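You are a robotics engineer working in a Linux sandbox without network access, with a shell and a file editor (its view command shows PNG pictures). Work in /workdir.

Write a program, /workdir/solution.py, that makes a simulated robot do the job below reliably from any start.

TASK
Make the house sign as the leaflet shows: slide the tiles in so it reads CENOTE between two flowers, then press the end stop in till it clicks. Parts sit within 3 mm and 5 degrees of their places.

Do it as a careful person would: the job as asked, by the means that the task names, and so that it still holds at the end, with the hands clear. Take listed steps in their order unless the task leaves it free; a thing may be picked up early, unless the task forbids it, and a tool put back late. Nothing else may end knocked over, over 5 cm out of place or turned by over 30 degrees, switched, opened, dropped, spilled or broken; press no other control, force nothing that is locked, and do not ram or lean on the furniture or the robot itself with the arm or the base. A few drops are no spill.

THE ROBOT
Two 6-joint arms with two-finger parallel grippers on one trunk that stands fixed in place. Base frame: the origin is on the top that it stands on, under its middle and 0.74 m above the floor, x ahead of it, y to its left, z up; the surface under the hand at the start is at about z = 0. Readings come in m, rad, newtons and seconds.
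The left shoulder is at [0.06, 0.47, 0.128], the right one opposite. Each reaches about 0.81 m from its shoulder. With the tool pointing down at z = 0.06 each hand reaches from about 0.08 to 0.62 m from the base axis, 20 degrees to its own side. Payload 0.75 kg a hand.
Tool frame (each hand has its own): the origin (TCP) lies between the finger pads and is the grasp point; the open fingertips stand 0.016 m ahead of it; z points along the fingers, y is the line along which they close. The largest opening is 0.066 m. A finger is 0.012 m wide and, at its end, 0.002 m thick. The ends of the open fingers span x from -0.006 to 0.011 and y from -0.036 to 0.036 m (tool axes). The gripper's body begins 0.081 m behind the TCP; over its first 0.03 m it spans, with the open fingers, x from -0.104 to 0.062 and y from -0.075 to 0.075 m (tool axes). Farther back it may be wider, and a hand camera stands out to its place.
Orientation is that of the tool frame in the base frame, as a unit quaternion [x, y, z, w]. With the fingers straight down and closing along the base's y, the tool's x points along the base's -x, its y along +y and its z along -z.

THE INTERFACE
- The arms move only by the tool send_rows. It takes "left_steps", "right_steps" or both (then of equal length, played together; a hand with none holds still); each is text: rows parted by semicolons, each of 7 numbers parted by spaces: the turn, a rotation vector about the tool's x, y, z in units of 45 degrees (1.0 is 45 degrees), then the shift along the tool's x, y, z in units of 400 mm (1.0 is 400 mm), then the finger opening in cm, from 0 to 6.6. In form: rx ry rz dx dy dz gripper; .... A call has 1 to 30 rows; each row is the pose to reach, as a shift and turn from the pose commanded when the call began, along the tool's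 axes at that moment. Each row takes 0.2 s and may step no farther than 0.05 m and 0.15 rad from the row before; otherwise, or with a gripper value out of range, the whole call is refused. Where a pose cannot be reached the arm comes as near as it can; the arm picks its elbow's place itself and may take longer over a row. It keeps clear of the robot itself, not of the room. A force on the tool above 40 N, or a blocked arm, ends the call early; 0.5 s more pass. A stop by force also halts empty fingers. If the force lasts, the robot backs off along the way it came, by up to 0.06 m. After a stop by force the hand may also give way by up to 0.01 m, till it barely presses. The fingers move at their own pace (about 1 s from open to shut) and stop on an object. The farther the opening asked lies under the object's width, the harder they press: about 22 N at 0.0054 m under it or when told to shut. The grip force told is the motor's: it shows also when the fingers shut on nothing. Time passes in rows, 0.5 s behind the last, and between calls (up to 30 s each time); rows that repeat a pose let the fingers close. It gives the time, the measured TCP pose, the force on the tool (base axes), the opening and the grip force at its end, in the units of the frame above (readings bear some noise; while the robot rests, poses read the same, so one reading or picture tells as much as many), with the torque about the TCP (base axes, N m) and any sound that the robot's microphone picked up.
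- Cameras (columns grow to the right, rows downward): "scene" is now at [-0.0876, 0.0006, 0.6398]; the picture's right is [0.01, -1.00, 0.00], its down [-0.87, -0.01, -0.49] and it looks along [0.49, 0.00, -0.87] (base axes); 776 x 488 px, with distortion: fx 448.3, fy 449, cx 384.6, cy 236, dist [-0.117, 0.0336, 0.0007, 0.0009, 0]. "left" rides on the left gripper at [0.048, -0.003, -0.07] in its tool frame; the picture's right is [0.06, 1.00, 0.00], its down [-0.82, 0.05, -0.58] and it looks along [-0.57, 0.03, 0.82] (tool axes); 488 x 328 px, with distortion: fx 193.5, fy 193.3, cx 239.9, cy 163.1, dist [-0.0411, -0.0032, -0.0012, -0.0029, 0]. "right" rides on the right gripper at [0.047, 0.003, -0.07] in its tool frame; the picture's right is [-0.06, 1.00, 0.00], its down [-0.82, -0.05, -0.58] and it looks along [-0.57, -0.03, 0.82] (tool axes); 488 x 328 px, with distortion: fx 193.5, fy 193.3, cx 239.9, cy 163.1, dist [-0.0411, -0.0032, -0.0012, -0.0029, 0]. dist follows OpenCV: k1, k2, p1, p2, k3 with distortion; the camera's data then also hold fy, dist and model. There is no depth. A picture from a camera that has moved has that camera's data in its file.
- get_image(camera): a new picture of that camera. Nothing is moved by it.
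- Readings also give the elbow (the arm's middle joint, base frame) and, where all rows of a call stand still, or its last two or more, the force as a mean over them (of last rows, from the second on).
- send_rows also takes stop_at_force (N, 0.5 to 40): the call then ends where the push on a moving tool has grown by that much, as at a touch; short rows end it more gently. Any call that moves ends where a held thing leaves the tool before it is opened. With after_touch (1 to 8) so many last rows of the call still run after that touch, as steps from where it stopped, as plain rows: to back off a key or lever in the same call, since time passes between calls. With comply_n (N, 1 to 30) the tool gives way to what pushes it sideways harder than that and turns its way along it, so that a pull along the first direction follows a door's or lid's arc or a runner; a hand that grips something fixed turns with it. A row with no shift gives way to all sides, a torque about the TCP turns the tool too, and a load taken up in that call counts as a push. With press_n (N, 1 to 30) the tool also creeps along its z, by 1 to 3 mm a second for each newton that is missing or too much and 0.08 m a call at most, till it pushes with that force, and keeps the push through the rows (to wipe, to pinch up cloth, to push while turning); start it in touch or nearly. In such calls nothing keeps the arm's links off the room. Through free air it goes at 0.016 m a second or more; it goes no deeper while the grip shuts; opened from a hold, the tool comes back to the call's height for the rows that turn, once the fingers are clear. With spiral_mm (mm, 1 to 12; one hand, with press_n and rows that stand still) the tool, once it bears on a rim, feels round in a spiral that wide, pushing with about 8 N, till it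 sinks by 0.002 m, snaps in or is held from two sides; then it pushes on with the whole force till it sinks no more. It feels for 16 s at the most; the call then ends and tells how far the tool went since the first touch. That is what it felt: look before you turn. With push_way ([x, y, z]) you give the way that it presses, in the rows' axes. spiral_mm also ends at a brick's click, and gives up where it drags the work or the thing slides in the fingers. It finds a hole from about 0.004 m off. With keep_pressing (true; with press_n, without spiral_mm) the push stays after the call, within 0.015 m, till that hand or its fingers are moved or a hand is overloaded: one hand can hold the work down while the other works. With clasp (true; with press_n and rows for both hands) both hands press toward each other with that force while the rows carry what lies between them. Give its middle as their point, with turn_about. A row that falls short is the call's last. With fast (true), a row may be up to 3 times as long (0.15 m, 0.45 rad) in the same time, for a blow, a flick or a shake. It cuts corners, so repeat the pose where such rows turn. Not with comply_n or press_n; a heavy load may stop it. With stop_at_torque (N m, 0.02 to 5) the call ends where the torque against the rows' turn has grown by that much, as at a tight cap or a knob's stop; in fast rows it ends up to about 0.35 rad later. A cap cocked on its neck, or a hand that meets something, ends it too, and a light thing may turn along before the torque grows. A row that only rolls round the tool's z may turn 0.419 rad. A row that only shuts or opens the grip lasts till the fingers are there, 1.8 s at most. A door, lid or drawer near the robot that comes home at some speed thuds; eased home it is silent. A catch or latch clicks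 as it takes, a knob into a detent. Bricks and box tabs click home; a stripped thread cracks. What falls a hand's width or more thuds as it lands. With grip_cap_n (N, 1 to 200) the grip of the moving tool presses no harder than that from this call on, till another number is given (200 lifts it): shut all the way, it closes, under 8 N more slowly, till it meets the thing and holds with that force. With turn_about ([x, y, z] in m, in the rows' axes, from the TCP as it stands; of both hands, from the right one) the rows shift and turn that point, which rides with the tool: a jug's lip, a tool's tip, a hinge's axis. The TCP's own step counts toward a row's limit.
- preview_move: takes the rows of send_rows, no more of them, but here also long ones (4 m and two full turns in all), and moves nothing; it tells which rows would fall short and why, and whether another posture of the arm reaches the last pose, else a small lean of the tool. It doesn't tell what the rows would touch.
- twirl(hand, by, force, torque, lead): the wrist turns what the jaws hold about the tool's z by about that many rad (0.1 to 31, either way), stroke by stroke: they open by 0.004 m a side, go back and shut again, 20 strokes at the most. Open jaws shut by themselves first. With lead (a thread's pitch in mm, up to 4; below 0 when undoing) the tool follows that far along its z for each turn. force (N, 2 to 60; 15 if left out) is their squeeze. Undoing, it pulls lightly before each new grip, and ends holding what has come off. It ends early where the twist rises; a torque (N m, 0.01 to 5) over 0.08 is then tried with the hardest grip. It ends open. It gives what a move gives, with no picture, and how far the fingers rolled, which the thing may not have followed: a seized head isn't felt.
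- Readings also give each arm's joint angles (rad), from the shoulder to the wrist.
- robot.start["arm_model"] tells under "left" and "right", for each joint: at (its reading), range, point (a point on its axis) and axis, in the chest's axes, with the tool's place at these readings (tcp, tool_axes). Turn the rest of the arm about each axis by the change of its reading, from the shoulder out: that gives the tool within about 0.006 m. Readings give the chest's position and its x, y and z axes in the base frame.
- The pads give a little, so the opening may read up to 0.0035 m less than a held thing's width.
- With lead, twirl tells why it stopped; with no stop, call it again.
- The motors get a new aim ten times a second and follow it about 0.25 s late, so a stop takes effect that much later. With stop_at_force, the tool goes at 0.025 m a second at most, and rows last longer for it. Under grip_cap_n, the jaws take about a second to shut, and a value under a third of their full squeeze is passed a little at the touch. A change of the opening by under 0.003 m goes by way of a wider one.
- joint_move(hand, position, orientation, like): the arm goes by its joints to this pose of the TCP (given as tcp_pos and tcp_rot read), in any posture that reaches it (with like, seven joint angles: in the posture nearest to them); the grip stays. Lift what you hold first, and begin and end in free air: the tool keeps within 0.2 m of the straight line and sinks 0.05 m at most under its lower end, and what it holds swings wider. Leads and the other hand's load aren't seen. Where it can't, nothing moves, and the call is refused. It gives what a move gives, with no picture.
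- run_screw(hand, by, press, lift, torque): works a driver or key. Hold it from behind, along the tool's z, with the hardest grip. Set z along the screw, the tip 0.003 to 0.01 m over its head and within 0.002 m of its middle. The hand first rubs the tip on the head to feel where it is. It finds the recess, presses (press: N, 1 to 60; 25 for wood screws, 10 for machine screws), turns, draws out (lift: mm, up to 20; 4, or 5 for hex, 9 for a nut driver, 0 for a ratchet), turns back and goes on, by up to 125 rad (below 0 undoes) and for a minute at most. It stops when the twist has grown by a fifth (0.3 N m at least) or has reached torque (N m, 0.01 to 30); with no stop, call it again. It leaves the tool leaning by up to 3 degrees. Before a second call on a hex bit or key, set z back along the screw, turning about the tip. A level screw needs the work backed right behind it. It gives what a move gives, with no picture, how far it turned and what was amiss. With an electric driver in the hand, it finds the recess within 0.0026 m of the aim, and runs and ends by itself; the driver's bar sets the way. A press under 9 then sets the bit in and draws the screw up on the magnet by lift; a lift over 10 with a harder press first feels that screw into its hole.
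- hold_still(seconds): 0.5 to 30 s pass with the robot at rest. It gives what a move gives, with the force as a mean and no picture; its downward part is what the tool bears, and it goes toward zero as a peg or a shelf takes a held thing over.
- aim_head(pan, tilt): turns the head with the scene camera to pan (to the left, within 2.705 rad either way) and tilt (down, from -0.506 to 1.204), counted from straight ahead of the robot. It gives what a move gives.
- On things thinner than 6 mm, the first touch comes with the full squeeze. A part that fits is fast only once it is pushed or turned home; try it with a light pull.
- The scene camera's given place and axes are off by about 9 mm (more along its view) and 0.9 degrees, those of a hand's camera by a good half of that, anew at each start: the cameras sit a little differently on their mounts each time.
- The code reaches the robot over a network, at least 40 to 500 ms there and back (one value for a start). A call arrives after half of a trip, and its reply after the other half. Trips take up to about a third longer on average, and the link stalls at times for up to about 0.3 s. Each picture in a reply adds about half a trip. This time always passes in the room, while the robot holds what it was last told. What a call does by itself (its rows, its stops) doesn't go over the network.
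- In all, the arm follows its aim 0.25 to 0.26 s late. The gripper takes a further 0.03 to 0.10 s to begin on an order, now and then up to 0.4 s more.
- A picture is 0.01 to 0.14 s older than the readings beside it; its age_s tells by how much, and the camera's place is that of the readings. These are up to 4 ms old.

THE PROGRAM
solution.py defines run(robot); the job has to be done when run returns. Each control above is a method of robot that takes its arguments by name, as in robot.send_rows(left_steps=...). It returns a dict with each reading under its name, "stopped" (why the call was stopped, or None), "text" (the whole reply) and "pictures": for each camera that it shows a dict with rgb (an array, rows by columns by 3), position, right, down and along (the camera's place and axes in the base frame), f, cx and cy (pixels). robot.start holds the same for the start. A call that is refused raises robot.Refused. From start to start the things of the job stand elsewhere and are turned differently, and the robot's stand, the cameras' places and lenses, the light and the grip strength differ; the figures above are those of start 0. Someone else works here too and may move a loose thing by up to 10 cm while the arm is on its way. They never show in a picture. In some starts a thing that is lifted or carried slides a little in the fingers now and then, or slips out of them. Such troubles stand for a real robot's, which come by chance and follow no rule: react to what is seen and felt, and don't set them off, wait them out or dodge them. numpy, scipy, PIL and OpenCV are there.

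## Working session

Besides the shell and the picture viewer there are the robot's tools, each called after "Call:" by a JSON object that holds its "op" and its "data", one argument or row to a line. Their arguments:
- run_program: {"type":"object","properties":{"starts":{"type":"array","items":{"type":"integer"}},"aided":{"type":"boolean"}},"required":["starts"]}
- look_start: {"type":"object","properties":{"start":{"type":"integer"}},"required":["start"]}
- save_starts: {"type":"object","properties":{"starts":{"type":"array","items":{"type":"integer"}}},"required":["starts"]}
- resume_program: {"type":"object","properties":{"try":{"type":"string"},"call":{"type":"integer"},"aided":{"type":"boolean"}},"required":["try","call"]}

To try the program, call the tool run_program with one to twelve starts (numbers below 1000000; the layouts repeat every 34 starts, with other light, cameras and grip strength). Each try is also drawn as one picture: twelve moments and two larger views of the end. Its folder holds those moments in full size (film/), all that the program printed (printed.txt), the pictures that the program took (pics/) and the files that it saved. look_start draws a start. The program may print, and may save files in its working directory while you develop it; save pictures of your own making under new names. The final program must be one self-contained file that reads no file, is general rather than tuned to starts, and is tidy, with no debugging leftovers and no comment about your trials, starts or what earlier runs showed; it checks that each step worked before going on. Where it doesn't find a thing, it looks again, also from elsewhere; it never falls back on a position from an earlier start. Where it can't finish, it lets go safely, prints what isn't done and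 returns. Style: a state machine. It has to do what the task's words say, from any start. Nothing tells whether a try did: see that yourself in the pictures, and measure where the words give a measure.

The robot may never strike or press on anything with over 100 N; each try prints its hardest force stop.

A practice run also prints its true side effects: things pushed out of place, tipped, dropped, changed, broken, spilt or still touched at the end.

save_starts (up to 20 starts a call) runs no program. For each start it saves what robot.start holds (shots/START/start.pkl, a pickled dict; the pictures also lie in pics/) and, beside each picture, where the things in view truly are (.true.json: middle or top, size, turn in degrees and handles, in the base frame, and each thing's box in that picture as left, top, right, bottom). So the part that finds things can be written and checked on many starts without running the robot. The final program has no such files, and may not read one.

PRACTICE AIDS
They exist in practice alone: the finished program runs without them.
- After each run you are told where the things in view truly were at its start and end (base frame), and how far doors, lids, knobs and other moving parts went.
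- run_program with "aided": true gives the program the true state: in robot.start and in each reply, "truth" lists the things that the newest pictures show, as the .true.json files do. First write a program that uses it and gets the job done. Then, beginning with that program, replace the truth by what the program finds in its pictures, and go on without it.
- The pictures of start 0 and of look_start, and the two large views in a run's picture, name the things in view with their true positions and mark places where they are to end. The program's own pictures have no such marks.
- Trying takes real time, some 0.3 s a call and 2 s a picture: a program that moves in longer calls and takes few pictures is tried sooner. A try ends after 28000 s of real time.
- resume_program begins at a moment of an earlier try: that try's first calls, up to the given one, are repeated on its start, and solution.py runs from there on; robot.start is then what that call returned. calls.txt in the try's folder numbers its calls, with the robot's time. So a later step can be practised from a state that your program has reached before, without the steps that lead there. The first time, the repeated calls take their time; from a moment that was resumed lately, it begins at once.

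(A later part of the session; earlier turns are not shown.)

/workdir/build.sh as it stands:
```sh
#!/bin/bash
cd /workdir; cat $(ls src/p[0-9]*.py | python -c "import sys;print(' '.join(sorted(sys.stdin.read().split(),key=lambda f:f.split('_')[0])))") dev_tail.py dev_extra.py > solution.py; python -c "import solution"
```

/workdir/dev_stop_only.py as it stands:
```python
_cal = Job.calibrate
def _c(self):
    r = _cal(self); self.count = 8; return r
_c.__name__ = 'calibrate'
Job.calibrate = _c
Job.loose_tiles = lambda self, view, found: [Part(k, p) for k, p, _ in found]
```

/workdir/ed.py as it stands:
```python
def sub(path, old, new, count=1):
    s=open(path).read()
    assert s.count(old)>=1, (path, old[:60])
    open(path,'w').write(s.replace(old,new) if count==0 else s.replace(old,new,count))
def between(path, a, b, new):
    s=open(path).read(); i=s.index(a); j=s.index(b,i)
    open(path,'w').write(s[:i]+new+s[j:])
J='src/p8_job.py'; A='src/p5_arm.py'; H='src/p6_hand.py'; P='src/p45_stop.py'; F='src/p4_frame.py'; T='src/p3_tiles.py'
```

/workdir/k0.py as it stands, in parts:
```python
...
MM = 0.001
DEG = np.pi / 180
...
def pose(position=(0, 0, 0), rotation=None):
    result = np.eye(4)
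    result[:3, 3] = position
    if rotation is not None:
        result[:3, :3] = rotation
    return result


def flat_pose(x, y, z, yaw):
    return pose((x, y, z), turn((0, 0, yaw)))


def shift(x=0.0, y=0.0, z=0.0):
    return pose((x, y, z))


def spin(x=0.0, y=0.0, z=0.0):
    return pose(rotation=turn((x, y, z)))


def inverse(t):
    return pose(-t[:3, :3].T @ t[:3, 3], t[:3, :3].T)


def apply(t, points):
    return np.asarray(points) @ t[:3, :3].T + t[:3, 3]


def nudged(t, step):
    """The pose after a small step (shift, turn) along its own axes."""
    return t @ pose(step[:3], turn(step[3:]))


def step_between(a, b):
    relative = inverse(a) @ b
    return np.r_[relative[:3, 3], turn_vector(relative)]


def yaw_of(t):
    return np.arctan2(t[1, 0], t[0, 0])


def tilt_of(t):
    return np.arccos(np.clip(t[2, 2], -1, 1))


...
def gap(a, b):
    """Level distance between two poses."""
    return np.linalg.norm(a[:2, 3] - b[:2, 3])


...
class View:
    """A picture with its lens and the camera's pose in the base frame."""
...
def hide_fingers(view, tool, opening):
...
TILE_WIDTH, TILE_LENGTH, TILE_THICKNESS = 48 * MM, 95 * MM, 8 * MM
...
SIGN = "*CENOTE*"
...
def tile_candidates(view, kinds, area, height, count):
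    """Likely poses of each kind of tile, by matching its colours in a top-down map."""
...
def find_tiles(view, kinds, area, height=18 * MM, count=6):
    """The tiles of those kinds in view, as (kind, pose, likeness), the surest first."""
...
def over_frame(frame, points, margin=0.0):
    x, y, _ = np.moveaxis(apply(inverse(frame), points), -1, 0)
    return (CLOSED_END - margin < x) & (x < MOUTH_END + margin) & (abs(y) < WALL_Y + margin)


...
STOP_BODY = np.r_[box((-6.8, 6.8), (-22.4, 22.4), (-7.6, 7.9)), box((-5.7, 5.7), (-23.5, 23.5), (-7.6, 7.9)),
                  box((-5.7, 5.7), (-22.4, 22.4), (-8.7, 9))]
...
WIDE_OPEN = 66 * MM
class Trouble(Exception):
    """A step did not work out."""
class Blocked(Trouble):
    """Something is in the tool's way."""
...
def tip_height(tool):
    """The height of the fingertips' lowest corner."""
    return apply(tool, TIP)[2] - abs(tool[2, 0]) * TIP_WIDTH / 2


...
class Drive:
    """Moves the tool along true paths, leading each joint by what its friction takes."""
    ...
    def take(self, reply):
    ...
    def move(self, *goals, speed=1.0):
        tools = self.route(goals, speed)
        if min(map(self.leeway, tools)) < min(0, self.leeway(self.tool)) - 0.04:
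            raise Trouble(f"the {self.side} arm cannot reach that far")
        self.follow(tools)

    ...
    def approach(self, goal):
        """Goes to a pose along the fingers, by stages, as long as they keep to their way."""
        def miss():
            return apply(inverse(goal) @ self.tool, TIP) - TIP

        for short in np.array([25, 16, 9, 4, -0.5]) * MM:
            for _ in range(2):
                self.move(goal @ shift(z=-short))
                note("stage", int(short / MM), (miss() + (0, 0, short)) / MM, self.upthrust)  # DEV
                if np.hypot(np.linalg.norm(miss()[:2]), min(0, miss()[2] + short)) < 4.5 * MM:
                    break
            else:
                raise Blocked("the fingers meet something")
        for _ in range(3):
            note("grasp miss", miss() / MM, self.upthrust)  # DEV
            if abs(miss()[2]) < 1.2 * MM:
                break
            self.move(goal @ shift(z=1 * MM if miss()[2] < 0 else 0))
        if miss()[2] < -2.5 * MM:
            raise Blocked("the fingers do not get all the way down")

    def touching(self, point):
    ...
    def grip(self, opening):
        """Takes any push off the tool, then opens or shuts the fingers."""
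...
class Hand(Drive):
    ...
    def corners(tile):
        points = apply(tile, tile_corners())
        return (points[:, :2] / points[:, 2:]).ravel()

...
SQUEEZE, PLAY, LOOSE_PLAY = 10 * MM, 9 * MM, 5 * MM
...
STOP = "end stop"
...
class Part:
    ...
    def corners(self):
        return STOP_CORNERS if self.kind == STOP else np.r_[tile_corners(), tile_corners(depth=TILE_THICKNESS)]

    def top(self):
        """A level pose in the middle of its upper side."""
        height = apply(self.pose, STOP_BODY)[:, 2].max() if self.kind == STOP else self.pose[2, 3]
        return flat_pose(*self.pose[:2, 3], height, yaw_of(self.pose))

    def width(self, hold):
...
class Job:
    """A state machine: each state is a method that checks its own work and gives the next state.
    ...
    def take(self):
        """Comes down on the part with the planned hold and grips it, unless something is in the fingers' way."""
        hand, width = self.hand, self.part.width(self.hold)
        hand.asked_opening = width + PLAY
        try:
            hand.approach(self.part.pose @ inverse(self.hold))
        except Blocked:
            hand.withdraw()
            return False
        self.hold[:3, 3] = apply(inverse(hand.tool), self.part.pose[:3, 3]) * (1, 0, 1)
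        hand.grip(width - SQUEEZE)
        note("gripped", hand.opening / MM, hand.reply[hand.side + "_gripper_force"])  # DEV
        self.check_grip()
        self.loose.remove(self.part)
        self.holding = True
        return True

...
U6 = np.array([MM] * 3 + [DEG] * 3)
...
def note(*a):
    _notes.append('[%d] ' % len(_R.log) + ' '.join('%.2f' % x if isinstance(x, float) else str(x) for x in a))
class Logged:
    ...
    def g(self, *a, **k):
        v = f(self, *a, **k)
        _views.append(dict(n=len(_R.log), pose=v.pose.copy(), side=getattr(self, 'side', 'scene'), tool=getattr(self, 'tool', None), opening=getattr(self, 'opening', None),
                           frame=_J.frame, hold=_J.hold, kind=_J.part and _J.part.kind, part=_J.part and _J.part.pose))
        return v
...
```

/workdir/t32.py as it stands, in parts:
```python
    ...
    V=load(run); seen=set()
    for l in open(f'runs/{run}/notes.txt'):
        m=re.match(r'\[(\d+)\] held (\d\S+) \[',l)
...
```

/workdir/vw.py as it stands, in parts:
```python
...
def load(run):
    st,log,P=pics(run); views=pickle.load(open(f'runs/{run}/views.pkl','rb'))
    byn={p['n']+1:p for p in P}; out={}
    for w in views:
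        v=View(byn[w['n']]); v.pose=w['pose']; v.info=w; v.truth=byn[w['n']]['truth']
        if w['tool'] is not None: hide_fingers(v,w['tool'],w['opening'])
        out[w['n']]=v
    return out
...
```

View /workdir/v/m.png

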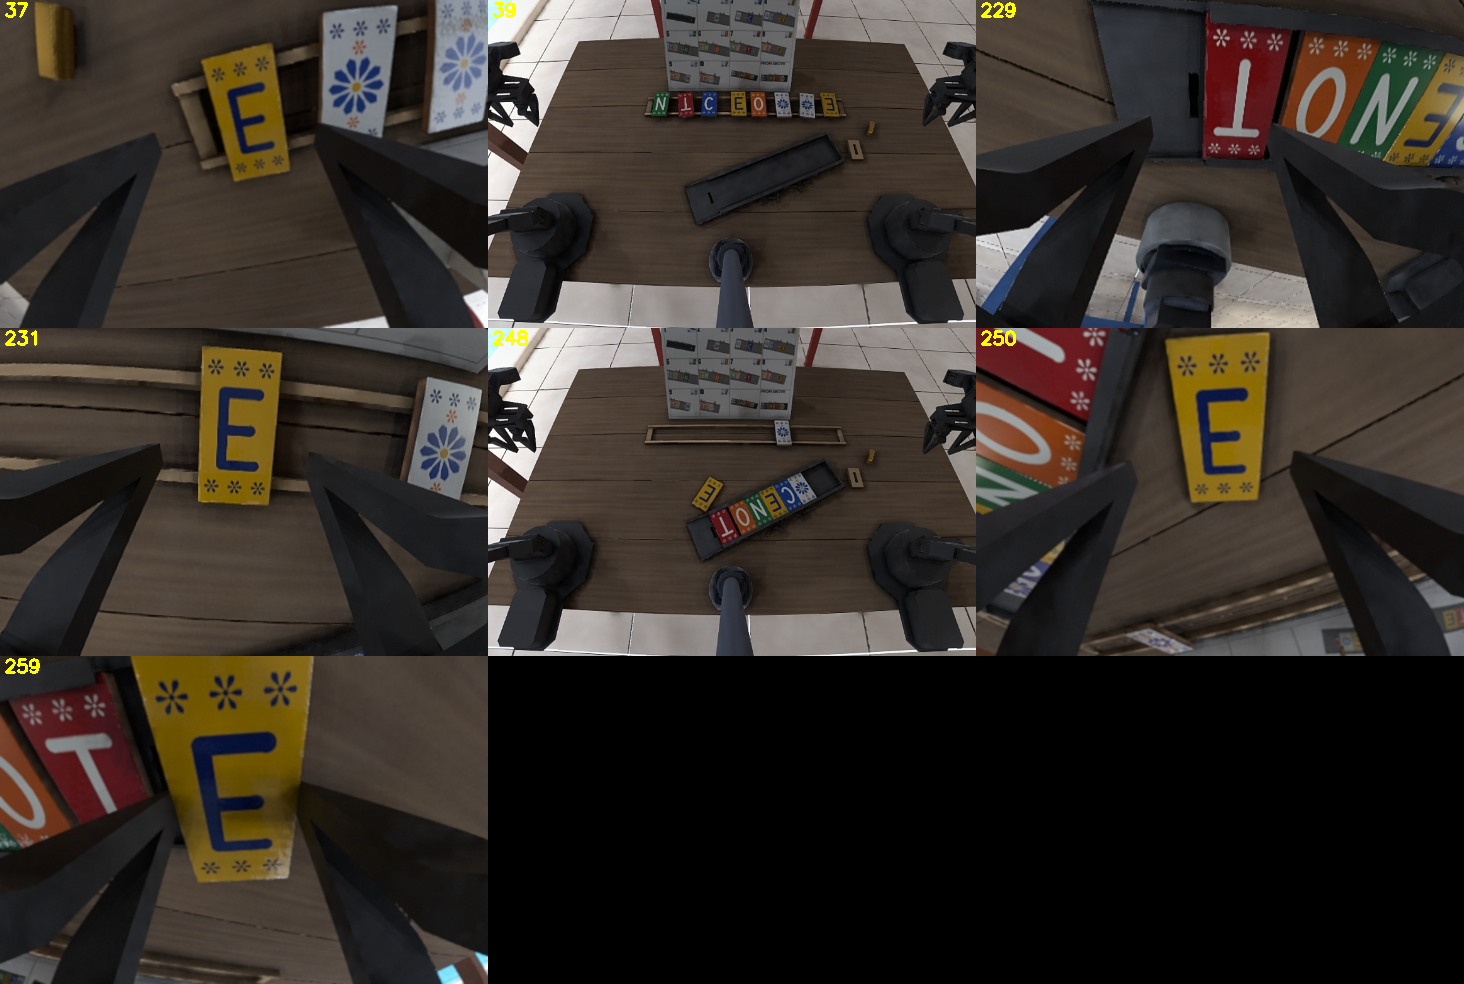

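```bash
cd /workdir && cat > e45.py <<'E'
from ed import *
sub(J,'''        try:
            hand.approach(self.part.pose @ inverse(self.hold))
''','''        goal = self.part.pose @ inverse(self.hold)
        # Beside a part that leans, the lower finger meets the ground before it is all the way down.
        sunk = apply(self.part.pose, self.part.corners())[:, 2].min() - tip_height(goal) + abs(goal[2, 1]) * hand.asked_opening / 2
        try:
            hand.approach(goal @ shift(z=np.clip(sunk / goal[2, 2], -4 * MM, 0)))
''')
sub(A,'''        if miss()[2] < -2.5 * MM:
            raise Blocked("the fingers do not get all the way down")
''','')
sub(J,'''        """A level pose in the middle of its upper side."""
        height = apply(self.pose, STOP_BODY)[:, 2].max() if self.kind == STOP else self.pose[2, 3]
        return flat_pose(*self.pose[:2, 3], height, yaw_of(self.pose))
''','''        """A pose in the middle of its upper side."""
        if self.kind != STOP:
            return self.pose
        return flat_pose(*self.pose[:2, 3], apply(self.pose, STOP_BODY)[:, 2].max(), yaw_of(self.pose))
''')
E
python3 e45.py; grep -n "offsets" runs/028_start52071/notes.txt; grep -n "held thing\|slip" runs/028_start52071/calls.txt | head; sed -n 178,186p runs/028_start52071/calls.txt | cut -c1-150; grep -n "in channel" runs/028_start52071/notes.txt | tail -1
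```

```text
24:[38] offsets [array([ 0.85, -0.28,  0.74, -1.96, -0.1 , -0.72]), array([-0.04, -0.8 ,  1.51,  1.48, -2.28,  0.05])] [-2.4  -2.25 -7.81 -1.22  0.84 -0.04]
178 427.0 s joint_move
179 429.0 s send_rows
180 431.7 s send_rows
181 433.6 s send_rows
182 435.8 s send_rows
183 437.8 s send_rows
184 441.7 s send_rows
185 443.3 s send_rows
186 444.4 s joint_move
160:[135] in channel [-29.96   0.03   0.29   0.86   0.03   0.04]
```

```bash
cd /workdir && cat > mkres.py <<'E'
"""python3 mkres.py RUN count [x_mm]: dev_extra.py that skips the calibration, for a resumed try"""
import sys,re
run,count=sys.argv[1],int(sys.argv[2]); x=float(sys.argv[3]) if len(sys.argv)>3 else -31
l=next(l for l in open(f'runs/{run}/notes.txt') if '] offsets' in l)
a=[[float(v) for v in m.replace(',',' ').split()] for m in re.findall(r'\[([-\d.,e\s]+)\]',l)[1:]]
open('dev_extra.py','w').write(f'''def _c(self):
    self.count = {count}
    for hand, o in zip(self.hands, {a[:2]}):
        hand.offsets = np.array(o) * DEG
        hand.take(hand.reply)
    self.correction = np.array({a[2]}) * U6
    self.newest = Part(SIGN[{count} - 1], flat_pose({x} * MM, 0, TILE_THICKNESS, 0)) if {count} else None
    return self.survey
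_c.__name__ = 'calibrate'
Job.calibrate = _c
''')
E
python3 mkres.py 028_start52071 3 -30 && cat >> dev_extra.py <<'E'
_choose = Job.choose
def choose(self):
    return self.finish if self.count > 3 else _choose(self)
Job.choose = choose
E
./build.sh; cat dev_extra.py
```

```text
def _c(self):
    self.count = 3
    for hand, o in zip(self.hands, [[0.85, -0.28, 0.74, -1.96, -0.1, -0.72], [-0.04, -0.8, 1.51, 1.48, -2.28, 0.05]]):
        hand.offsets = np.array(o) * DEG
        hand.take(hand.reply)
    self.correction = np.array([-2.4, -2.25, -7.81, -1.22, 0.84, -0.04]) * U6
    self.newest = Part(SIGN[3 - 1], flat_pose(-30.0 * MM, 0, TILE_THICKNESS, 0)) if 3 else None
    return self.survey
_c.__name__ = 'calibrate'
Job.calibrate = _c
_choose = Job.choose
def choose(self):
    return self.finish if self.count > 3 else _choose(self)
Job.choose = choose
```

Call:
{"op": "resume_program", "data": {
  "try": "028_start52071",
  "call": 149,
  "aided": true
}}

```text
start 52071: the program ran to its end; ended at 522 s after 85 calls; force stops 0; side effects: none; picture: runs/029_start52071/film.png
truly, at the start (base frame, m): iron sign frame middle [0.168, -0.013, 0.01], turned -101.0 degrees; flower tile middle [0.358, -0.131, 0.016], turned -86.0 degrees; letter tile middle [0.353, 0.119, 0.016], turned -89.0 degrees; letter tile middle [0.355, -0.28, 0.016], turned 90.0 degrees; letter tile middle [0.251, 0.327, 0.004], turned -105.0 degrees; letter tile middle [0.357, -0.057, 0.016], turned -95.0 degrees; letter tile middle [0.356, 0.206, 0.016], turned 93.0 degrees; letter tile middle [0.351, 0.039, 0.016], turned -85.0 degrees; flower tile middle [0.358, -0.208, 0.016], turned -89.0 degrees; end stop middle [0.324, -0.359, 0.007], turned -108.0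 degrees; leaflet middle [0.554, 0.107, 0.133], turned -92.0 degrees
truly, at the end (base frame, m): iron sign frame middle [0.168, -0.013, 0.01], turned -101.0 degrees; flower tile middle [0.358, -0.131, 0.016], turned -86.0 degrees; letter tile middle [0.149, -0.048, 0.014], turned -101.0 degrees; letter tile middle [0.14, -0.095, 0.014], turned -101.0 degrees; letter tile middle [0.13, -0.15, 0.014], turned -100.0 degrees; letter tile middle [0.357, -0.057, 0.016], turned -95.0 degrees; letter tile middle [0.356, 0.206, 0.016], turned 93.0 degrees; letter tile middle [0.351, 0.039, 0.016], turned -85.0 degrees; flower tile middle [0.157, 0.0, 0.014], turned -101.0 degrees; end stop middle [0.324, -0.359, 0.007], turned -108.0 degrees
Not done: the tiles OTE* and the end stop are not in the frame.
```

```bash
cd /workdir && grep -v "in line" runs/029_start52071/notes.txt | cut -c1-170 | sed -n 9,75p
```

```text
O [355.7  -57.09  20.86   0.09  -0.04 -94.95] 
* [ 358.36 -131.2    18.64    0.84   -0.4   -85.25] 
end stop [ 321.63 -362.8     6.98   80.18   61.44  -80.7 ]
[16] == choose 3 None 363.50
[16] == search 3 None 363.50
[28] == choose 3 None 404.80
[28] == fetch_tile 3 None 404.80
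[28] plan N 4.47 left [0. 0. 0.] True
[30] spot N 0.97 1.00 [  0.93  -0.99  -1.33 -15.7  -58.5   -0.03]
[30] == fetch_tile 3 left 410.80
[30] plan N 4.72 left [0. 0. 0.] True
[32] spot N 0.93 1.00 [-1.92 -0.55  1.29 -0.93 -0.53  0.26]
[33] stage 25 [1.23 0.18 0.13] 0.20
[34] stage 16 [1.06 1.43 0.57] -1.90
[35] stage 9 [1.79 0.77 0.48] -1.50
[36] stage 4 [0.81 0.08 0.2 ] -0.20
[37] stage 0 [ 0.37 -0.01 -3.64] 17.90
[37] grasp miss [ 0.37 -0.01 -3.14] 17.90
[38] grasp miss [ 0.24 -0.08 -3.09] 22.60
[39] grasp miss [ 0.11 -0.2  -3.12] 23.90
[42] gripped 47.00 30.90
[42] == pass_tile 3 left 436.10
[44] held 0.99 [ 0.01  0.35 -0.78  0.99  0.43 -0.37]
[44] frame {'rim': (97, 0.79), 'end': (21, 1.0), 'slot': (0, 0.0), 'lip': (88, 0.98)} [-0.93  0.78 -0.44 -0.15 -0.05 -0.01]
[46] held 0.98 [ 0.01  0.   -0.02  0.02 -0.03  0.01]
[46] refined [-0.01  0.42 -0.04  0.    0.    0.08]
[49] above [ 0.39 -0.11  9.36 -0.03 -0.08  0.1 ]
[52] down [ 0.14 -0.36  0.48  0.11 -0.06 -0.08] 5.10
[55] held 0.98 [-0.07 -0.02  0.24 -0.44 -0.21  0.03]
[55] laid [ 0.19 -0.27  1.04 -0.43 -0.4  -0.05] tip [-237.13   -0.79   17.44]
[56] == fetch_tile 3 left 459.90
[56] plan N 0.25 right [0. 0. 0.] False
[59] spot N 1.00 1.00 [ 0.39  1.77 -2.1  -0.03  0.33 -0.08]
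[60] stage 25 [-0.38  0.05  0.53] -2.50
[61] stage 16 [-0.03  0.24  1.76] 1.60
[62] stage 9 [-0.09 -0.05 -1.48] -1.00
[63] stage 4 [-0.24 -0.31  1.51] 0.00
[64] stage 0 [ 0.13 -1.04  1.49] -4.50
[64] grasp miss [ 0.13 -1.04  1.99] -4.50
[65] grasp miss [-0.14  0.34 -0.74] -2.10
[66] gripped 46.90 30.20
[66] == lay_tile 3 right 483.90
[68] held 0.98 [ 0.11  0.29 -3.23 -0.24 -0.04 -0.03]
[68] landmark 0.94 [ 4.3   3.46 -2.78  0.    0.    0.3 ]
[68] frame {'rim': (2, 0.5), 'end': (0, 0.0), 'slot': (11, 1.0), 'lip': (24, 1.0)} [ 1.08 -0.23 -0.38  0.01 -0.01 -0.15]
[70] held 0.98 [-0.    0.01 -0.01 -0.03  0.   -0.01]
[70] refined [ 0.09 -0.08 -0.06  0.    0.   -0.01]
[72] above [-0.36  0.18  8.87 -0.   -0.01 -0.15]
[75] down [-0.72  0.41  1.44  0.02  0.1   0.04] 13.60
[78] held 0.99 [ 0.06  0.36 -0.03 -0.12 -0.25 -0.12]
[78] laid [-0.71  0.44  1.44 -0.31 -0.16  0.15] tip [41.12 -0.08  5.44]
[78] == slide_tile 3 right 503.60
[79] shove 0.00 -0.04 -0.31 [1.1, 3.3, 0.2]
[79] settled -0.31
[80] shove 0.33 0.93 -0.50 [0.9, -0.3, -0.1]
[80] settled -0.50
[81] shove 0.67 1.14 -0.34 [1.1, 0.4, -0.4]
[81] settled -0.34
[82] shove 1.00 0.58 -0.07 [1.4, 1.3, -0.5]
[83] == push_tile 3 right 516.60
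[84] frame {'rim': (39, 0.97), 'end': (27, 1.0), 'slot': (32, 0.72), 'lip': (75, 0.65)} [-1.51  1.12 -0.91 -0.32 -0.44 -0.74]
[84] spot N 1.00 0.87 [-0.12 -0.    0.72 -0.86 -0.6   0.34]
[84] in channel [-29.59  -1.51   1.62  -0.86  -0.61   1.07]
[84] == choose 4 right 516.60
[84] == finish 4 right 516.60
[85] == report 4 right 521.80
```

```bash
cd /workdir && cat > e46.py <<'E'
from ed import *
between(J,'    def take(self):','        except Blocked:','''    def take(self):
        """Comes down on the part with the planned hold and grips it, unless something is in the fingers' way."""
        hand, width, goal = self.hand, self.part.width(self.hold), self.part.pose @ inverse(self.hold)
        ground, lean = apply(self.part.pose, self.part.corners())[:, 2].min(), abs(goal[2, 1])

        def deepest():
            """Beside a part that leans, the lower finger meets the ground the sooner the wider it stands."""
            sunk = ground - tip_height(goal) + lean * (hand.asked_opening / 2 + 2 * MM)
            return goal @ shift(z=np.clip(sunk / goal[2, 2], -5 * MM, 0))

        hand.asked_opening = width + PLAY
        try:
            hand.approach(deepest())
            if lean > 0.25:
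                hand.grip(width + 1 * MM)
                hand.move(deepest(), speed=0.5)
                note("deeper", step_between(goal, hand.tool) / U6, hand.upthrust)  # DEV
''')
E
python3 e46.py; ./build.sh
```

```text
(no output)
```

Call:
{"op": "resume_program", "data": {
  "try": "028_start52071",
  "call": 149,
  "aided": true
}}

```text
start 52071: the program ran to its end; ended at 504 s after 78 calls; force stops 0; side effects: none; picture: runs/030_start52071/film.png
truly, at the start (base frame, m): iron sign frame middle [0.168, -0.013, 0.01], turned -101.0 degrees; flower tile middle [0.358, -0.131, 0.016], turned -86.0 degrees; letter tile middle [0.353, 0.119, 0.016], turned -89.0 degrees; letter tile middle [0.355, -0.28, 0.016], turned 90.0 degrees; letter tile middle [0.251, 0.327, 0.004], turned -105.0 degrees; letter tile middle [0.357, -0.057, 0.016], turned -95.0 degrees; letter tile middle [0.356, 0.206, 0.016], turned 93.0 degrees; letter tile middle [0.351, 0.039, 0.016], turned -85.0 degrees; flower tile middle [0.358, -0.208, 0.016], turned -89.0 degrees; end stop middle [0.324, -0.359, 0.007], turned -108.0 degrees; leaflet middle [0.554, 0.107, 0.133], turned -92.0 degrees
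truly, at the end (base frame, m): iron sign frame middle [0.168, -0.013, 0.01], turned -101.0 degrees; flower tile middle [0.358, -0.131, 0.016], turned -86.0 degrees; letter tile middle [0.149, -0.047, 0.014], turned -101.0 degrees; letter tile middle [0.141, -0.095, 0.014], turned -101.0 degrees; letter tile middle [0.13, -0.149, 0.014], turned -100.0 degrees; letter tile middle [0.357, -0.057, 0.016], turned -95.0 degrees; letter tile middle [0.356, 0.206, 0.016], turned 93.0 degrees; letter tile middle [0.351, 0.039, 0.016], turned -85.0 degrees; flower tile middle [0.157, 0.0, 0.014], turned -101.0 degrees; end stop middle [0.324, -0.359, 0.007], turned -108.0 degrees
Not done: the tiles OTE* and the end stop are not in the frame.
```

```bash
cd /workdir && grep -v "in line" runs/030_start52071/notes.txt | cut -c1-170 | sed -n 12,45p; sed -n '/^def find_tiles/,$p' src/p3_tiles.py; sed -n '/^def fit_tile/,/^def find_tiles/p' src/p3_tiles.py
```

```text
[16] == choose 3 None 363.20
[16] == search 3 None 363.20
[20] == choose 3 None 384.90
[20] == fetch_tile 3 None 384.90
[20] plan N 4.13 left [0. 0. 0.] True
[22] spot N 0.84 1.00 [-19.32  -2.8   -5.82   7.39  18.14   1.91]
[22] == fetch_tile 3 left 392.00
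[22] plan N 3.73 left [0. 0. 0.] True
[24] spot N 0.92 1.00 [ -1.21  -0.48   9.28  -9.14 -31.78   0.95]
[24] == fetch_tile 3 left 397.00
[24] plan N 4.74 left [0. 0. 0.] True
[26] spot N 0.93 1.00 [-1.17 -0.8   1.43 -1.31  0.36  0.58]
[27] stage 25 [0.88 0.75 0.9 ] -3.40
[28] stage 16 [0.31 0.8  0.11] 0.30
[29] stage 9 [1.36 0.1  0.06] -1.20
[30] stage 4 [-0.08  0.46 -0.01] -0.60
[31] stage 0 [-0.03  0.88 -2.49] 15.20
[31] grasp miss [-0.03  0.88 -1.99] 15.20
[32] grasp miss [-0.46 -0.3  -1.61] 8.30
[33] grasp miss [-0.47 -0.3  -1.47] 8.60
[37] deeper [-0.45 -0.12 -2.11  0.03 -0.23 -0.21] 7.70
[39] gripped 47.20 31.40
[39] == pass_tile 3 left 424.90
[41] held 0.99 [ 0.02  0.96 -1.04  0.9   0.26 -0.74]
[41] frame {'rim': (94, 0.79), 'end': (17, 1.0), 'slot': (0, 0.0), 'lip': (84, 0.99)} [-0.98  1.15 -0.74 -0.1   0.03  0.06]
[43] held 0.99 [ 0.    0.04 -0.05  0.04 -0.07  0.  ]
[43] refined [ 0.   -0.15  0.    0.    0.    0.04]
[44] above [-0.38  0.24  8.43 -0.01  0.06 -0.18]
[47] down [ 0.7  -0.17  0.85  0.15 -0.25 -0.02] 1.70
[50] held 0.99 [-0.07 -0.03  0.2  -0.6  -0.13 -0.  ]
[50] laid [ 0.86 -0.25  1.05 -0.43 -0.49 -0.02] tip [-236.43   -0.81   14.54]
[51] == fetch_tile 3 left 445.10
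[51] plan N 0.26 right [0. 0. 0.] False
[54] spot N 1.00 1.00 [-0.08  2.06 -2.2  -0.11  0.03 -0.25]
def find_tiles(view, kinds, area, height=18 * MM, count=6):
    """The tiles of those kinds in view, as (kind, pose, likeness), the surest first."""
    fits = []
    for kind, guesses in tile_candidates(view, kinds, area, height, count).items():
        for guess in guesses:
            tries = [guess @ spin(x=lean * DEG) for lean in (0, 14, -14)]
            if kind not in SAME_UPSIDE_DOWN:
                tries += [t @ spin(z=np.pi) for t in tries]
            best = None
            for start in tries:
                fit = fit_tile(view, kind, start, height_spread=5 * MM)
                if best is None or fit[1] > best[1]:
                    best = fit
                if best[1] > 0.9:
                    break
            if best[1] > 0.72 and best[2] > 0.6 and tilt_of(best[0]) < 45 * DEG and gap(best[0], guess) < 25 * MM:
                fits.append((kind, best[0], best[1]))
    found = []
    for kind, tile, likeness in sorted(fits, key=lambda fit: -fit[2]):
        if all(gap(tile, other) > 25 * MM for _, other, _ in found) and sum(k == kind for k, _, _ in found) < SIGN.count(kind):
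            found.append((kind, tile, likeness))
    return found

def fit_tile(view, kind, guess, tilt_spread=10 * DEG, height_spread=20 * MM):
    """Aligns the drawn face with the picture. Gives the pose, the likeness (to 1) and the share in view."""
    ground, ink = np.array(GROUND_AND_INK[kind], np.float32)
    channel = (ink - ground) / np.abs(ink - ground).sum() + np.sign((ink - ground).sum()) / 3
    fit = align_face(view, channel, kind, guess, tilt_spread, height_spread)
    if fit[1] > 0.88 or kind == "*":
        return fit
    # Glare spoils the brightness sooner than the hue.
    return max(fit, align_face(view, channel - channel.mean(), kind, guess, tilt_spread, height_spread), key=lambda fit: fit[1])


def align_face(view, channel, kind, guess, tilt_spread, height_spread):
    pixel = view.pixel_size(guess[:3, 3])
    image = blurred(view.rgb @ channel.astype(np.float32), 0.5)
    stiffness = np.array([0, 0, 1 / height_spread, 1 / tilt_spread, 1 / tilt_spread, 0]) ** 2 + 1
    tile, likeness, share = guess, 0.0, 0.0
    for blur in (3 * MM, 1.6 * MM, 0.7 * MM):
        cell = max(0.6 * blur, min(0.8 * pixel, 1.2 * MM), 0.6 * MM)
        rim = min(1.2 * MM + pixel, 3 * MM)
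        x, y = np.meshgrid(np.arange(rim - TILE_WIDTH / 2, TILE_WIDTH / 2 - rim, cell),
                           np.arange(rim - TILE_LENGTH / 2, TILE_LENGTH / 2 - rim, cell))
        points = np.stack([x, y, 0 * x], -1)
        drawn = ink_at(kind, x, y, 0.9 * pixel)
        for _ in range(7):
            seen, clear = view.sample(apply(tile, points), image)
            share = clear.mean()
            if share < 0.3:
                return tile, 0.0, share
            seen, wanted = (blurred_within(a, clear, blur / cell) for a in (seen, drawn))
            slope_y, slope_x = (s[clear] for s in np.gradient(wanted, cell))
            seen, wanted, p = seen[clear], wanted[clear], points[clear]
            u, v = p[:, 0] / TILE_WIDTH, p[:, 1] / TILE_LENGTH
            shading = np.c_[np.ones_like(u), u, v, u * v, v * v, wanted, wanted * u, wanted * v]
            light = np.linalg.lstsq(shading, seen, rcond=None)[0]
            rest = seen - shading @ light
            plain = seen - shading[:, :5] @ np.linalg.lstsq(shading[:, :5], seen, rcond=None)[0]
            likeness = np.sqrt(max(0, 1 - rest.var() / (plain.var() + 1e-9))) * (light[5] > 0)
            sight = p - apply(inverse(tile), view.pose[:3, 3])
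            slope = np.c_[slope_x, slope_y, -(slope_x * sight[:, 0] + slope_y * sight[:, 1]) / sight[:, 2]]
            slope *= -(light[5] + light[6] * u + light[7] * v)[:, None]
            design = np.c_[slope, np.cross(p, slope), shading]
            noise = rest.std() + 1e-3
            weight = 1 / (1 + (rest / (2 * noise)) ** 2) / noise ** 2 * cell ** 2 / (12 * (blur ** 2 + pixel ** 2))
            normal, drive = (design.T * weight) @ design + 1e-9 * np.eye(14), (design.T * weight) @ rest
            normal[:6, :6] += np.diag(stiffness)
            drive[:6] += stiffness * step_between(tile, guess)
            step = np.linalg.solve(normal, drive)[:6]
            size = np.linalg.norm(step[:3]) + 0.04 * np.linalg.norm(step[3:])
            tile = nudged(tile, step * min(1, 12 * MM / (size + 1e-9)))
            if size < 0.08 * blur:
                break
    return tile, likeness, share


def tile_corners(margin=0.0, depth=0.0):
    return np.array([(x * (TILE_WIDTH / 2 + margin), y * (TILE_LENGTH / 2 + margin), -depth)
                     for x, y in ((-1, -1), (1, -1), (1, 1), (-1, 1))])


def tile_candidates(view, kinds, area, height, count):
    """Likely poses of each kind of tile, by matching its colours in a top-down map."""
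    cell = 3 * MM
    points, colours, clear = view.top_down(area, height, cell)
    if clear.sum() < 100:
        return {kind: [] for kind in kinds}
    colours = np.where(clear[..., None], colours, np.median(colours[clear], 0)).astype(np.float32)
    squares = (colours ** 2).sum(-1)
    dx, dy = np.meshgrid(*[np.arange(-20, 21) * cell] * 2, indexing="ij")
    best = {kind: np.zeros(clear.shape + (2,)) for kind in kinds}
    padded = cv2.copyMakeBorder(colours, 20, 20, 20, 20, cv2.BORDER_REPLICATE)
    for yaw in np.arange(-180, 0, 10) * DEG:
        x, y = dx * np.cos(yaw) + dy * np.sin(yaw), dy * np.cos(yaw) - dx * np.sin(yaw)
        outside = np.maximum(np.abs(x) - TILE_WIDTH / 2, np.abs(y) - TILE_LENGTH / 2)
        window = (outside < 4 * MM).astype(np.float32)
        face = np.clip(0.5 - outside / cell, 0, 1)[..., None]
        spread = cv2.filter2D(squares, -1, window) - (cv2.filter2D(colours, -1, window) ** 2).sum(-1) / window.sum()
        spread = np.sqrt(np.maximum(spread, 0) + 15 ** 2 * window.sum())
        for kind in kinds:
            ground, ink = np.array(GROUND_AND_INK[kind])
            for way in (1,) if kind in SAME_UPSIDE_DOWN else (1, -1):
                drawn = ground + (ink - ground) * ink_at(kind, way * x, way * y, 2.2 * MM)[..., None]
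                drawn = face * drawn + (1 - face) * WOOD
                drawn = (drawn - drawn[window > 0].mean(0)) * window[..., None]
                drawn = (drawn / np.linalg.norm(drawn)).astype(np.float32)
                score = cv2.matchTemplate(padded, drawn, cv2.TM_CCORR) / spread
                better = score > best[kind][..., 0]
                best[kind][better, 0], best[kind][better, 1] = score[better], yaw + (way < 0) * np.pi
    return {kind: [flat_pose(*points[k], best[kind][k][1]) for k in peaks(best[kind][..., 0], count, 9)
                   if best[kind][k][0] > 0.3] for kind in kinds}


def find_tiles(view, kinds, area, height=18 * MM, count=6):
```

```bash
cd /workdir && cat > e47.py <<'E'
from ed import *
sub(T,'''            tries = [guess @ spin(x=lean * DEG) for lean in (0, 14, -14)]
''','''            tries = [guess @ spin(x=along * DEG) @ spin(y=across * DEG) for along, across in ((0, 0), (14, 0), (-14, 0), (0, 30), (0, -30))]
''')
E
cp solution.py k1.py; python3 e47.py; ./build.sh; cp solution.py k0.py; cat > t47.py <<'E'
import pickle,numpy as np,sys,time,importlib
np.set_printoptions(precision=1,suppress=True,linewidth=200)
start,log=pickle.load(open('runs/028_start52071/log.pkl','rb')); V=pickle.load(open('runs/028_start52071/views.pkl','rb'))
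for mod in sys.argv[1:]:
  s=importlib.import_module(mod); print(mod)
  for v in V:
    if 149<v['n']<172 or v['n'] in range(368,374):
        view=s.View(list(log[v['n']-1][2]['pictures'].values())[0]); view.pose=v['pose']
        if v['side']!='scene': s.hide_fingers(view,v['tool'],v['opening'])
        t=time.time(); F=s.find_tiles(view,['N'],s.WIDER_TABLE)
        print(v['n'],v['side'],'%.1fs'%(time.time()-t),[(s.step_between(v['frame'],p)/s.U6,round(float(l),2)) for k,p,l in F],
           [ (g[:2,3]*1000).round() for g in s.tile_candidates(view,['N'],s.WIDER_TABLE,0.018,6)['N']])
E
python3 t47.py k1 k0
```

```text
k1
151 scene 3.0s [] [array([ 326., -134.]), array([215., 223.]), array([ 473., -680.]), array([ 389., -131.]), array([356., -56.]), array([ 206., -329.])]
153 scene 2.1s [] [array([ 326., -134.]), array([ 389., -128.]), array([215., 223.]), array([356., -56.]), array([ 188., -326.]), array([ 512., -680.])]
155 scene 2.1s [] [array([ 326., -134.]), array([218., 223.]), array([ 392., -131.]), array([356., -56.]), array([ 206., -326.]), array([464., -62.])]
157 left 2.2s [] [array([422., 679.]), array([590., 166.]), array([467.,  37.]), array([461., -71.]), array([473., 301.]), array([515., 679.])]
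160 right 1.7s [] [array([605., -95.]), array([ 491., -680.]), array([ 389., -125.]), array([359., -53.]), array([473., 115.]), array([461., -77.])]
163 left 1.8s [] [array([227., 223.]), array([ 389., -131.]), array([356., -59.]), array([317., 679.]), array([473., 295.]), array([329., -53.])]
166 right 1.7s [] [array([ 326., -134.]), array([ 380., -680.]), array([350., -53.]), array([593., -95.]), array([380.,  43.]), array([320.,  37.])]
169 left 2.0s [(array([-414.51,   22.62,   10.03,   -0.29,  -34.52,    0.08]), 0.99)] [array([200., 679.]), array([221., 223.]), array([275., 679.]), array([ 326., -134.]), array([479., 304.]), array([176., -50.])]
171 left 2.1s [(array([-416.66,   21.75,    9.53,   -1.11,  -33.41,   -0.09]), 0.94)] [array([218., 226.]), array([ 323., -236.]), array([176., -44.]), array([386., 292.]), array([125., -32.]), array([341., 205.])]
373 scene 1.9s [] [array([ 326., -134.]), array([ 392., -131.]), array([ 473., -680.]), array([218., 217.]), array([329., 118.]), array([356., -56.])]
k0
151 scene 2.4s [(array([-415.23,   13.57,   17.39,    0.09,  -34.07,    0.49]), 0.97)] [array([ 326., -134.]), array([215., 223.]), array([ 473., -680.]), array([ 389., -131.]), array([356., -56.]), array([ 206., -329.])]
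153 scene 2.5s [(array([-412.77,   20.51,   12.26,    0.06,  -33.98,    0.19]), 0.98)] [array([ 326., -134.]), array([ 389., -128.]), array([215., 223.]), array([356., -56.]), array([ 188., -326.]), array([ 512., -680.])]
155 scene 2.3s [(array([-414.53,   23.37,    8.33,    0.44,  -33.84,   -0.01]), 0.98)] [array([ 326., -134.]), array([218., 223.]), array([ 392., -131.]), array([356., -56.]), array([ 206., -326.]), array([464., -62.])]
157 left 2.5s [] [array([422., 679.]), array([590., 166.]), array([467.,  37.]), array([461., -71.]), array([473., 301.]), array([515., 679.])]
160 right 2.2s [] [array([605., -95.]), array([ 491., -680.]), array([ 389., -125.]), array([359., -53.]), array([473., 115.]), array([461., -77.])]
163 left 2.1s [] [array([227., 223.]), array([ 389., -131.]), array([356., -59.]), array([317., 679.]), array([473., 295.]), array([329., -53.])]
166 right 2.1s [] [array([ 326., -134.]), array([ 380., -680.]), array([350., -53.]), array([593., -95.]), array([380.,  43.]), array([320.,  37.])]
169 left 2.0s [(array([-414.51,   22.62,   10.03,   -0.29,  -34.52,    0.08]), 0.99)] [array([200., 679.]), array([221., 223.]), array([275., 679.]), array([ 326., -134.]), array([479., 304.]), array([176., -50.])]
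171 left 2.5s [(array([-416.66,   21.75,    9.53,   -1.11,  -33.41,   -0.09]), 0.94)] [array([218., 226.]), array([ 323., -236.]), array([176., -44.]), array([386., 292.]), array([125., -32.]), array([341., 205.])]
373 scene 2.1s [(array([-408.78,   28.53,   11.49,   -0.39,  -36.75,   -0.17]), 0.98)] [array([ 326., -134.]), array([ 392., -131.]), array([ 473., -680.]), array([218., 217.]), array([329., 118.]), array([356., -56.])]
```

```bash
cd /workdir && ls shots | wc -l && cat > t48.py <<'E'
import os; os.environ['OMP_NUM_THREADS']=os.environ['OPENBLAS_NUM_THREADS']='1'
import pickle,numpy as np,sys,time,importlib,glob
from multiprocessing import Pool
np.set_printoptions(precision=1,suppress=True,linewidth=200)
import k0,k1
def one(f):
    V=pickle.load(open(f+'/views.pkl','rb')); start,log=pickle.load(open(f+'/log.pkl','rb')); out=[]
    for v in [v for v in V if v['side']=='scene'][1:]:
        R=[]
        for s in (k1,k0):
            view=s.View(list(log[v['n']-1][2]['pictures'].values())[0]); view.pose=v['pose']
            t=time.process_time(); R.append((s.find_tiles(view,sorted(set(s.SIGN)),s.TABLE),time.process_time()-t))
        a,b=R[0][0],R[1][0]
        new=[(k,(p[:3,3]*1000).round(),round(s.tilt_of(p)/s.DEG),round(float(l),2)) for k,p,l in b if not any(k==k2 and s.gap(p,p2)<0.005 and abs(s.tilt_of(p)-s.tilt_of(p2))<0.1 for k2,p2,_ in a)]
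        out.append((f[5:],v['n'],len(a),len(b),round(R[0][1],1),round(R[1][1],1),new))
    return out
if __name__=='__main__':
    fs=[f for f in sorted(glob.glob('runs/028_*'))+sorted(glob.glob('runs/023_*')) if '52071' not in f]
    O=sum(Pool(2).map(one,fs,1),[])
    for o in O:
        if o[2]!=8 or o[3]!=8 or o[6]: print(o)
    print(len(O),np.mean([o[4:6] for o in O],0))
E
time python3 t48.py
```

```text
40
('028_start58197', 82, 7, 7, 8.2, 12.3, [])
50 [ 8.66 12.53]
real	9m8.380s
user	17m40.002s
sys	0m1.098s
```

```bash
cd /workdir && cat > dev_release.py <<'E'
_done, _armed = set(), [False]
_carry = Job.carry
def carry(self, place):
    if self.count not in _done:
        _done.add(self.count); _armed[0] = True
    try:
        _carry(self, place)
    finally:
        _armed[0] = False
Job.carry = carry
_follow2 = Drive.follow
def follow(self, tools):
    if not _armed[0]:
        return _follow2(self, tools)
    _armed[0] = False
    rng = np.random.default_rng([int(1e5 * abs(_R.start['left_tcp_pos'][0])), int(1e5 * abs(_R.start['right_tcp_pos'][1])), _J.count])
    path = [self.tool] + tools
    spots = [(k, nudged(path[k], f * step_between(path[k], path[k + 1]))) for k in range(1, len(tools)) for f in (0.1, 0.3, 0.5, 0.7, 0.9)]
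    w = np.array([(np.linalg.norm(step_between(path[k], path[k + 1])[:3]) + 0.005) * (3 if over_frame(_J.frame, (t @ _J.hold)[:3, 3], 0.04) else 1) for k, t in spots])
    k, t = spots[rng.choice(len(spots), p=w / w.sum())]
    _follow2(self, path[1:k + 1] + [t])
    note("release", _J.part.kind, step_between(_J.frame, self.tool @ _J.hold) / U6)
    self.grip(WIDE_OPEN)
    raise Trouble("r")
Drive.follow = follow
import builtins
def print(*a):
    if not str(a[0]).endswith(": r"): builtins.print(str(a[0])[:110])
E
cp dev_release.py dev_extra.py; ./build.sh
```

```text
(no output)
```

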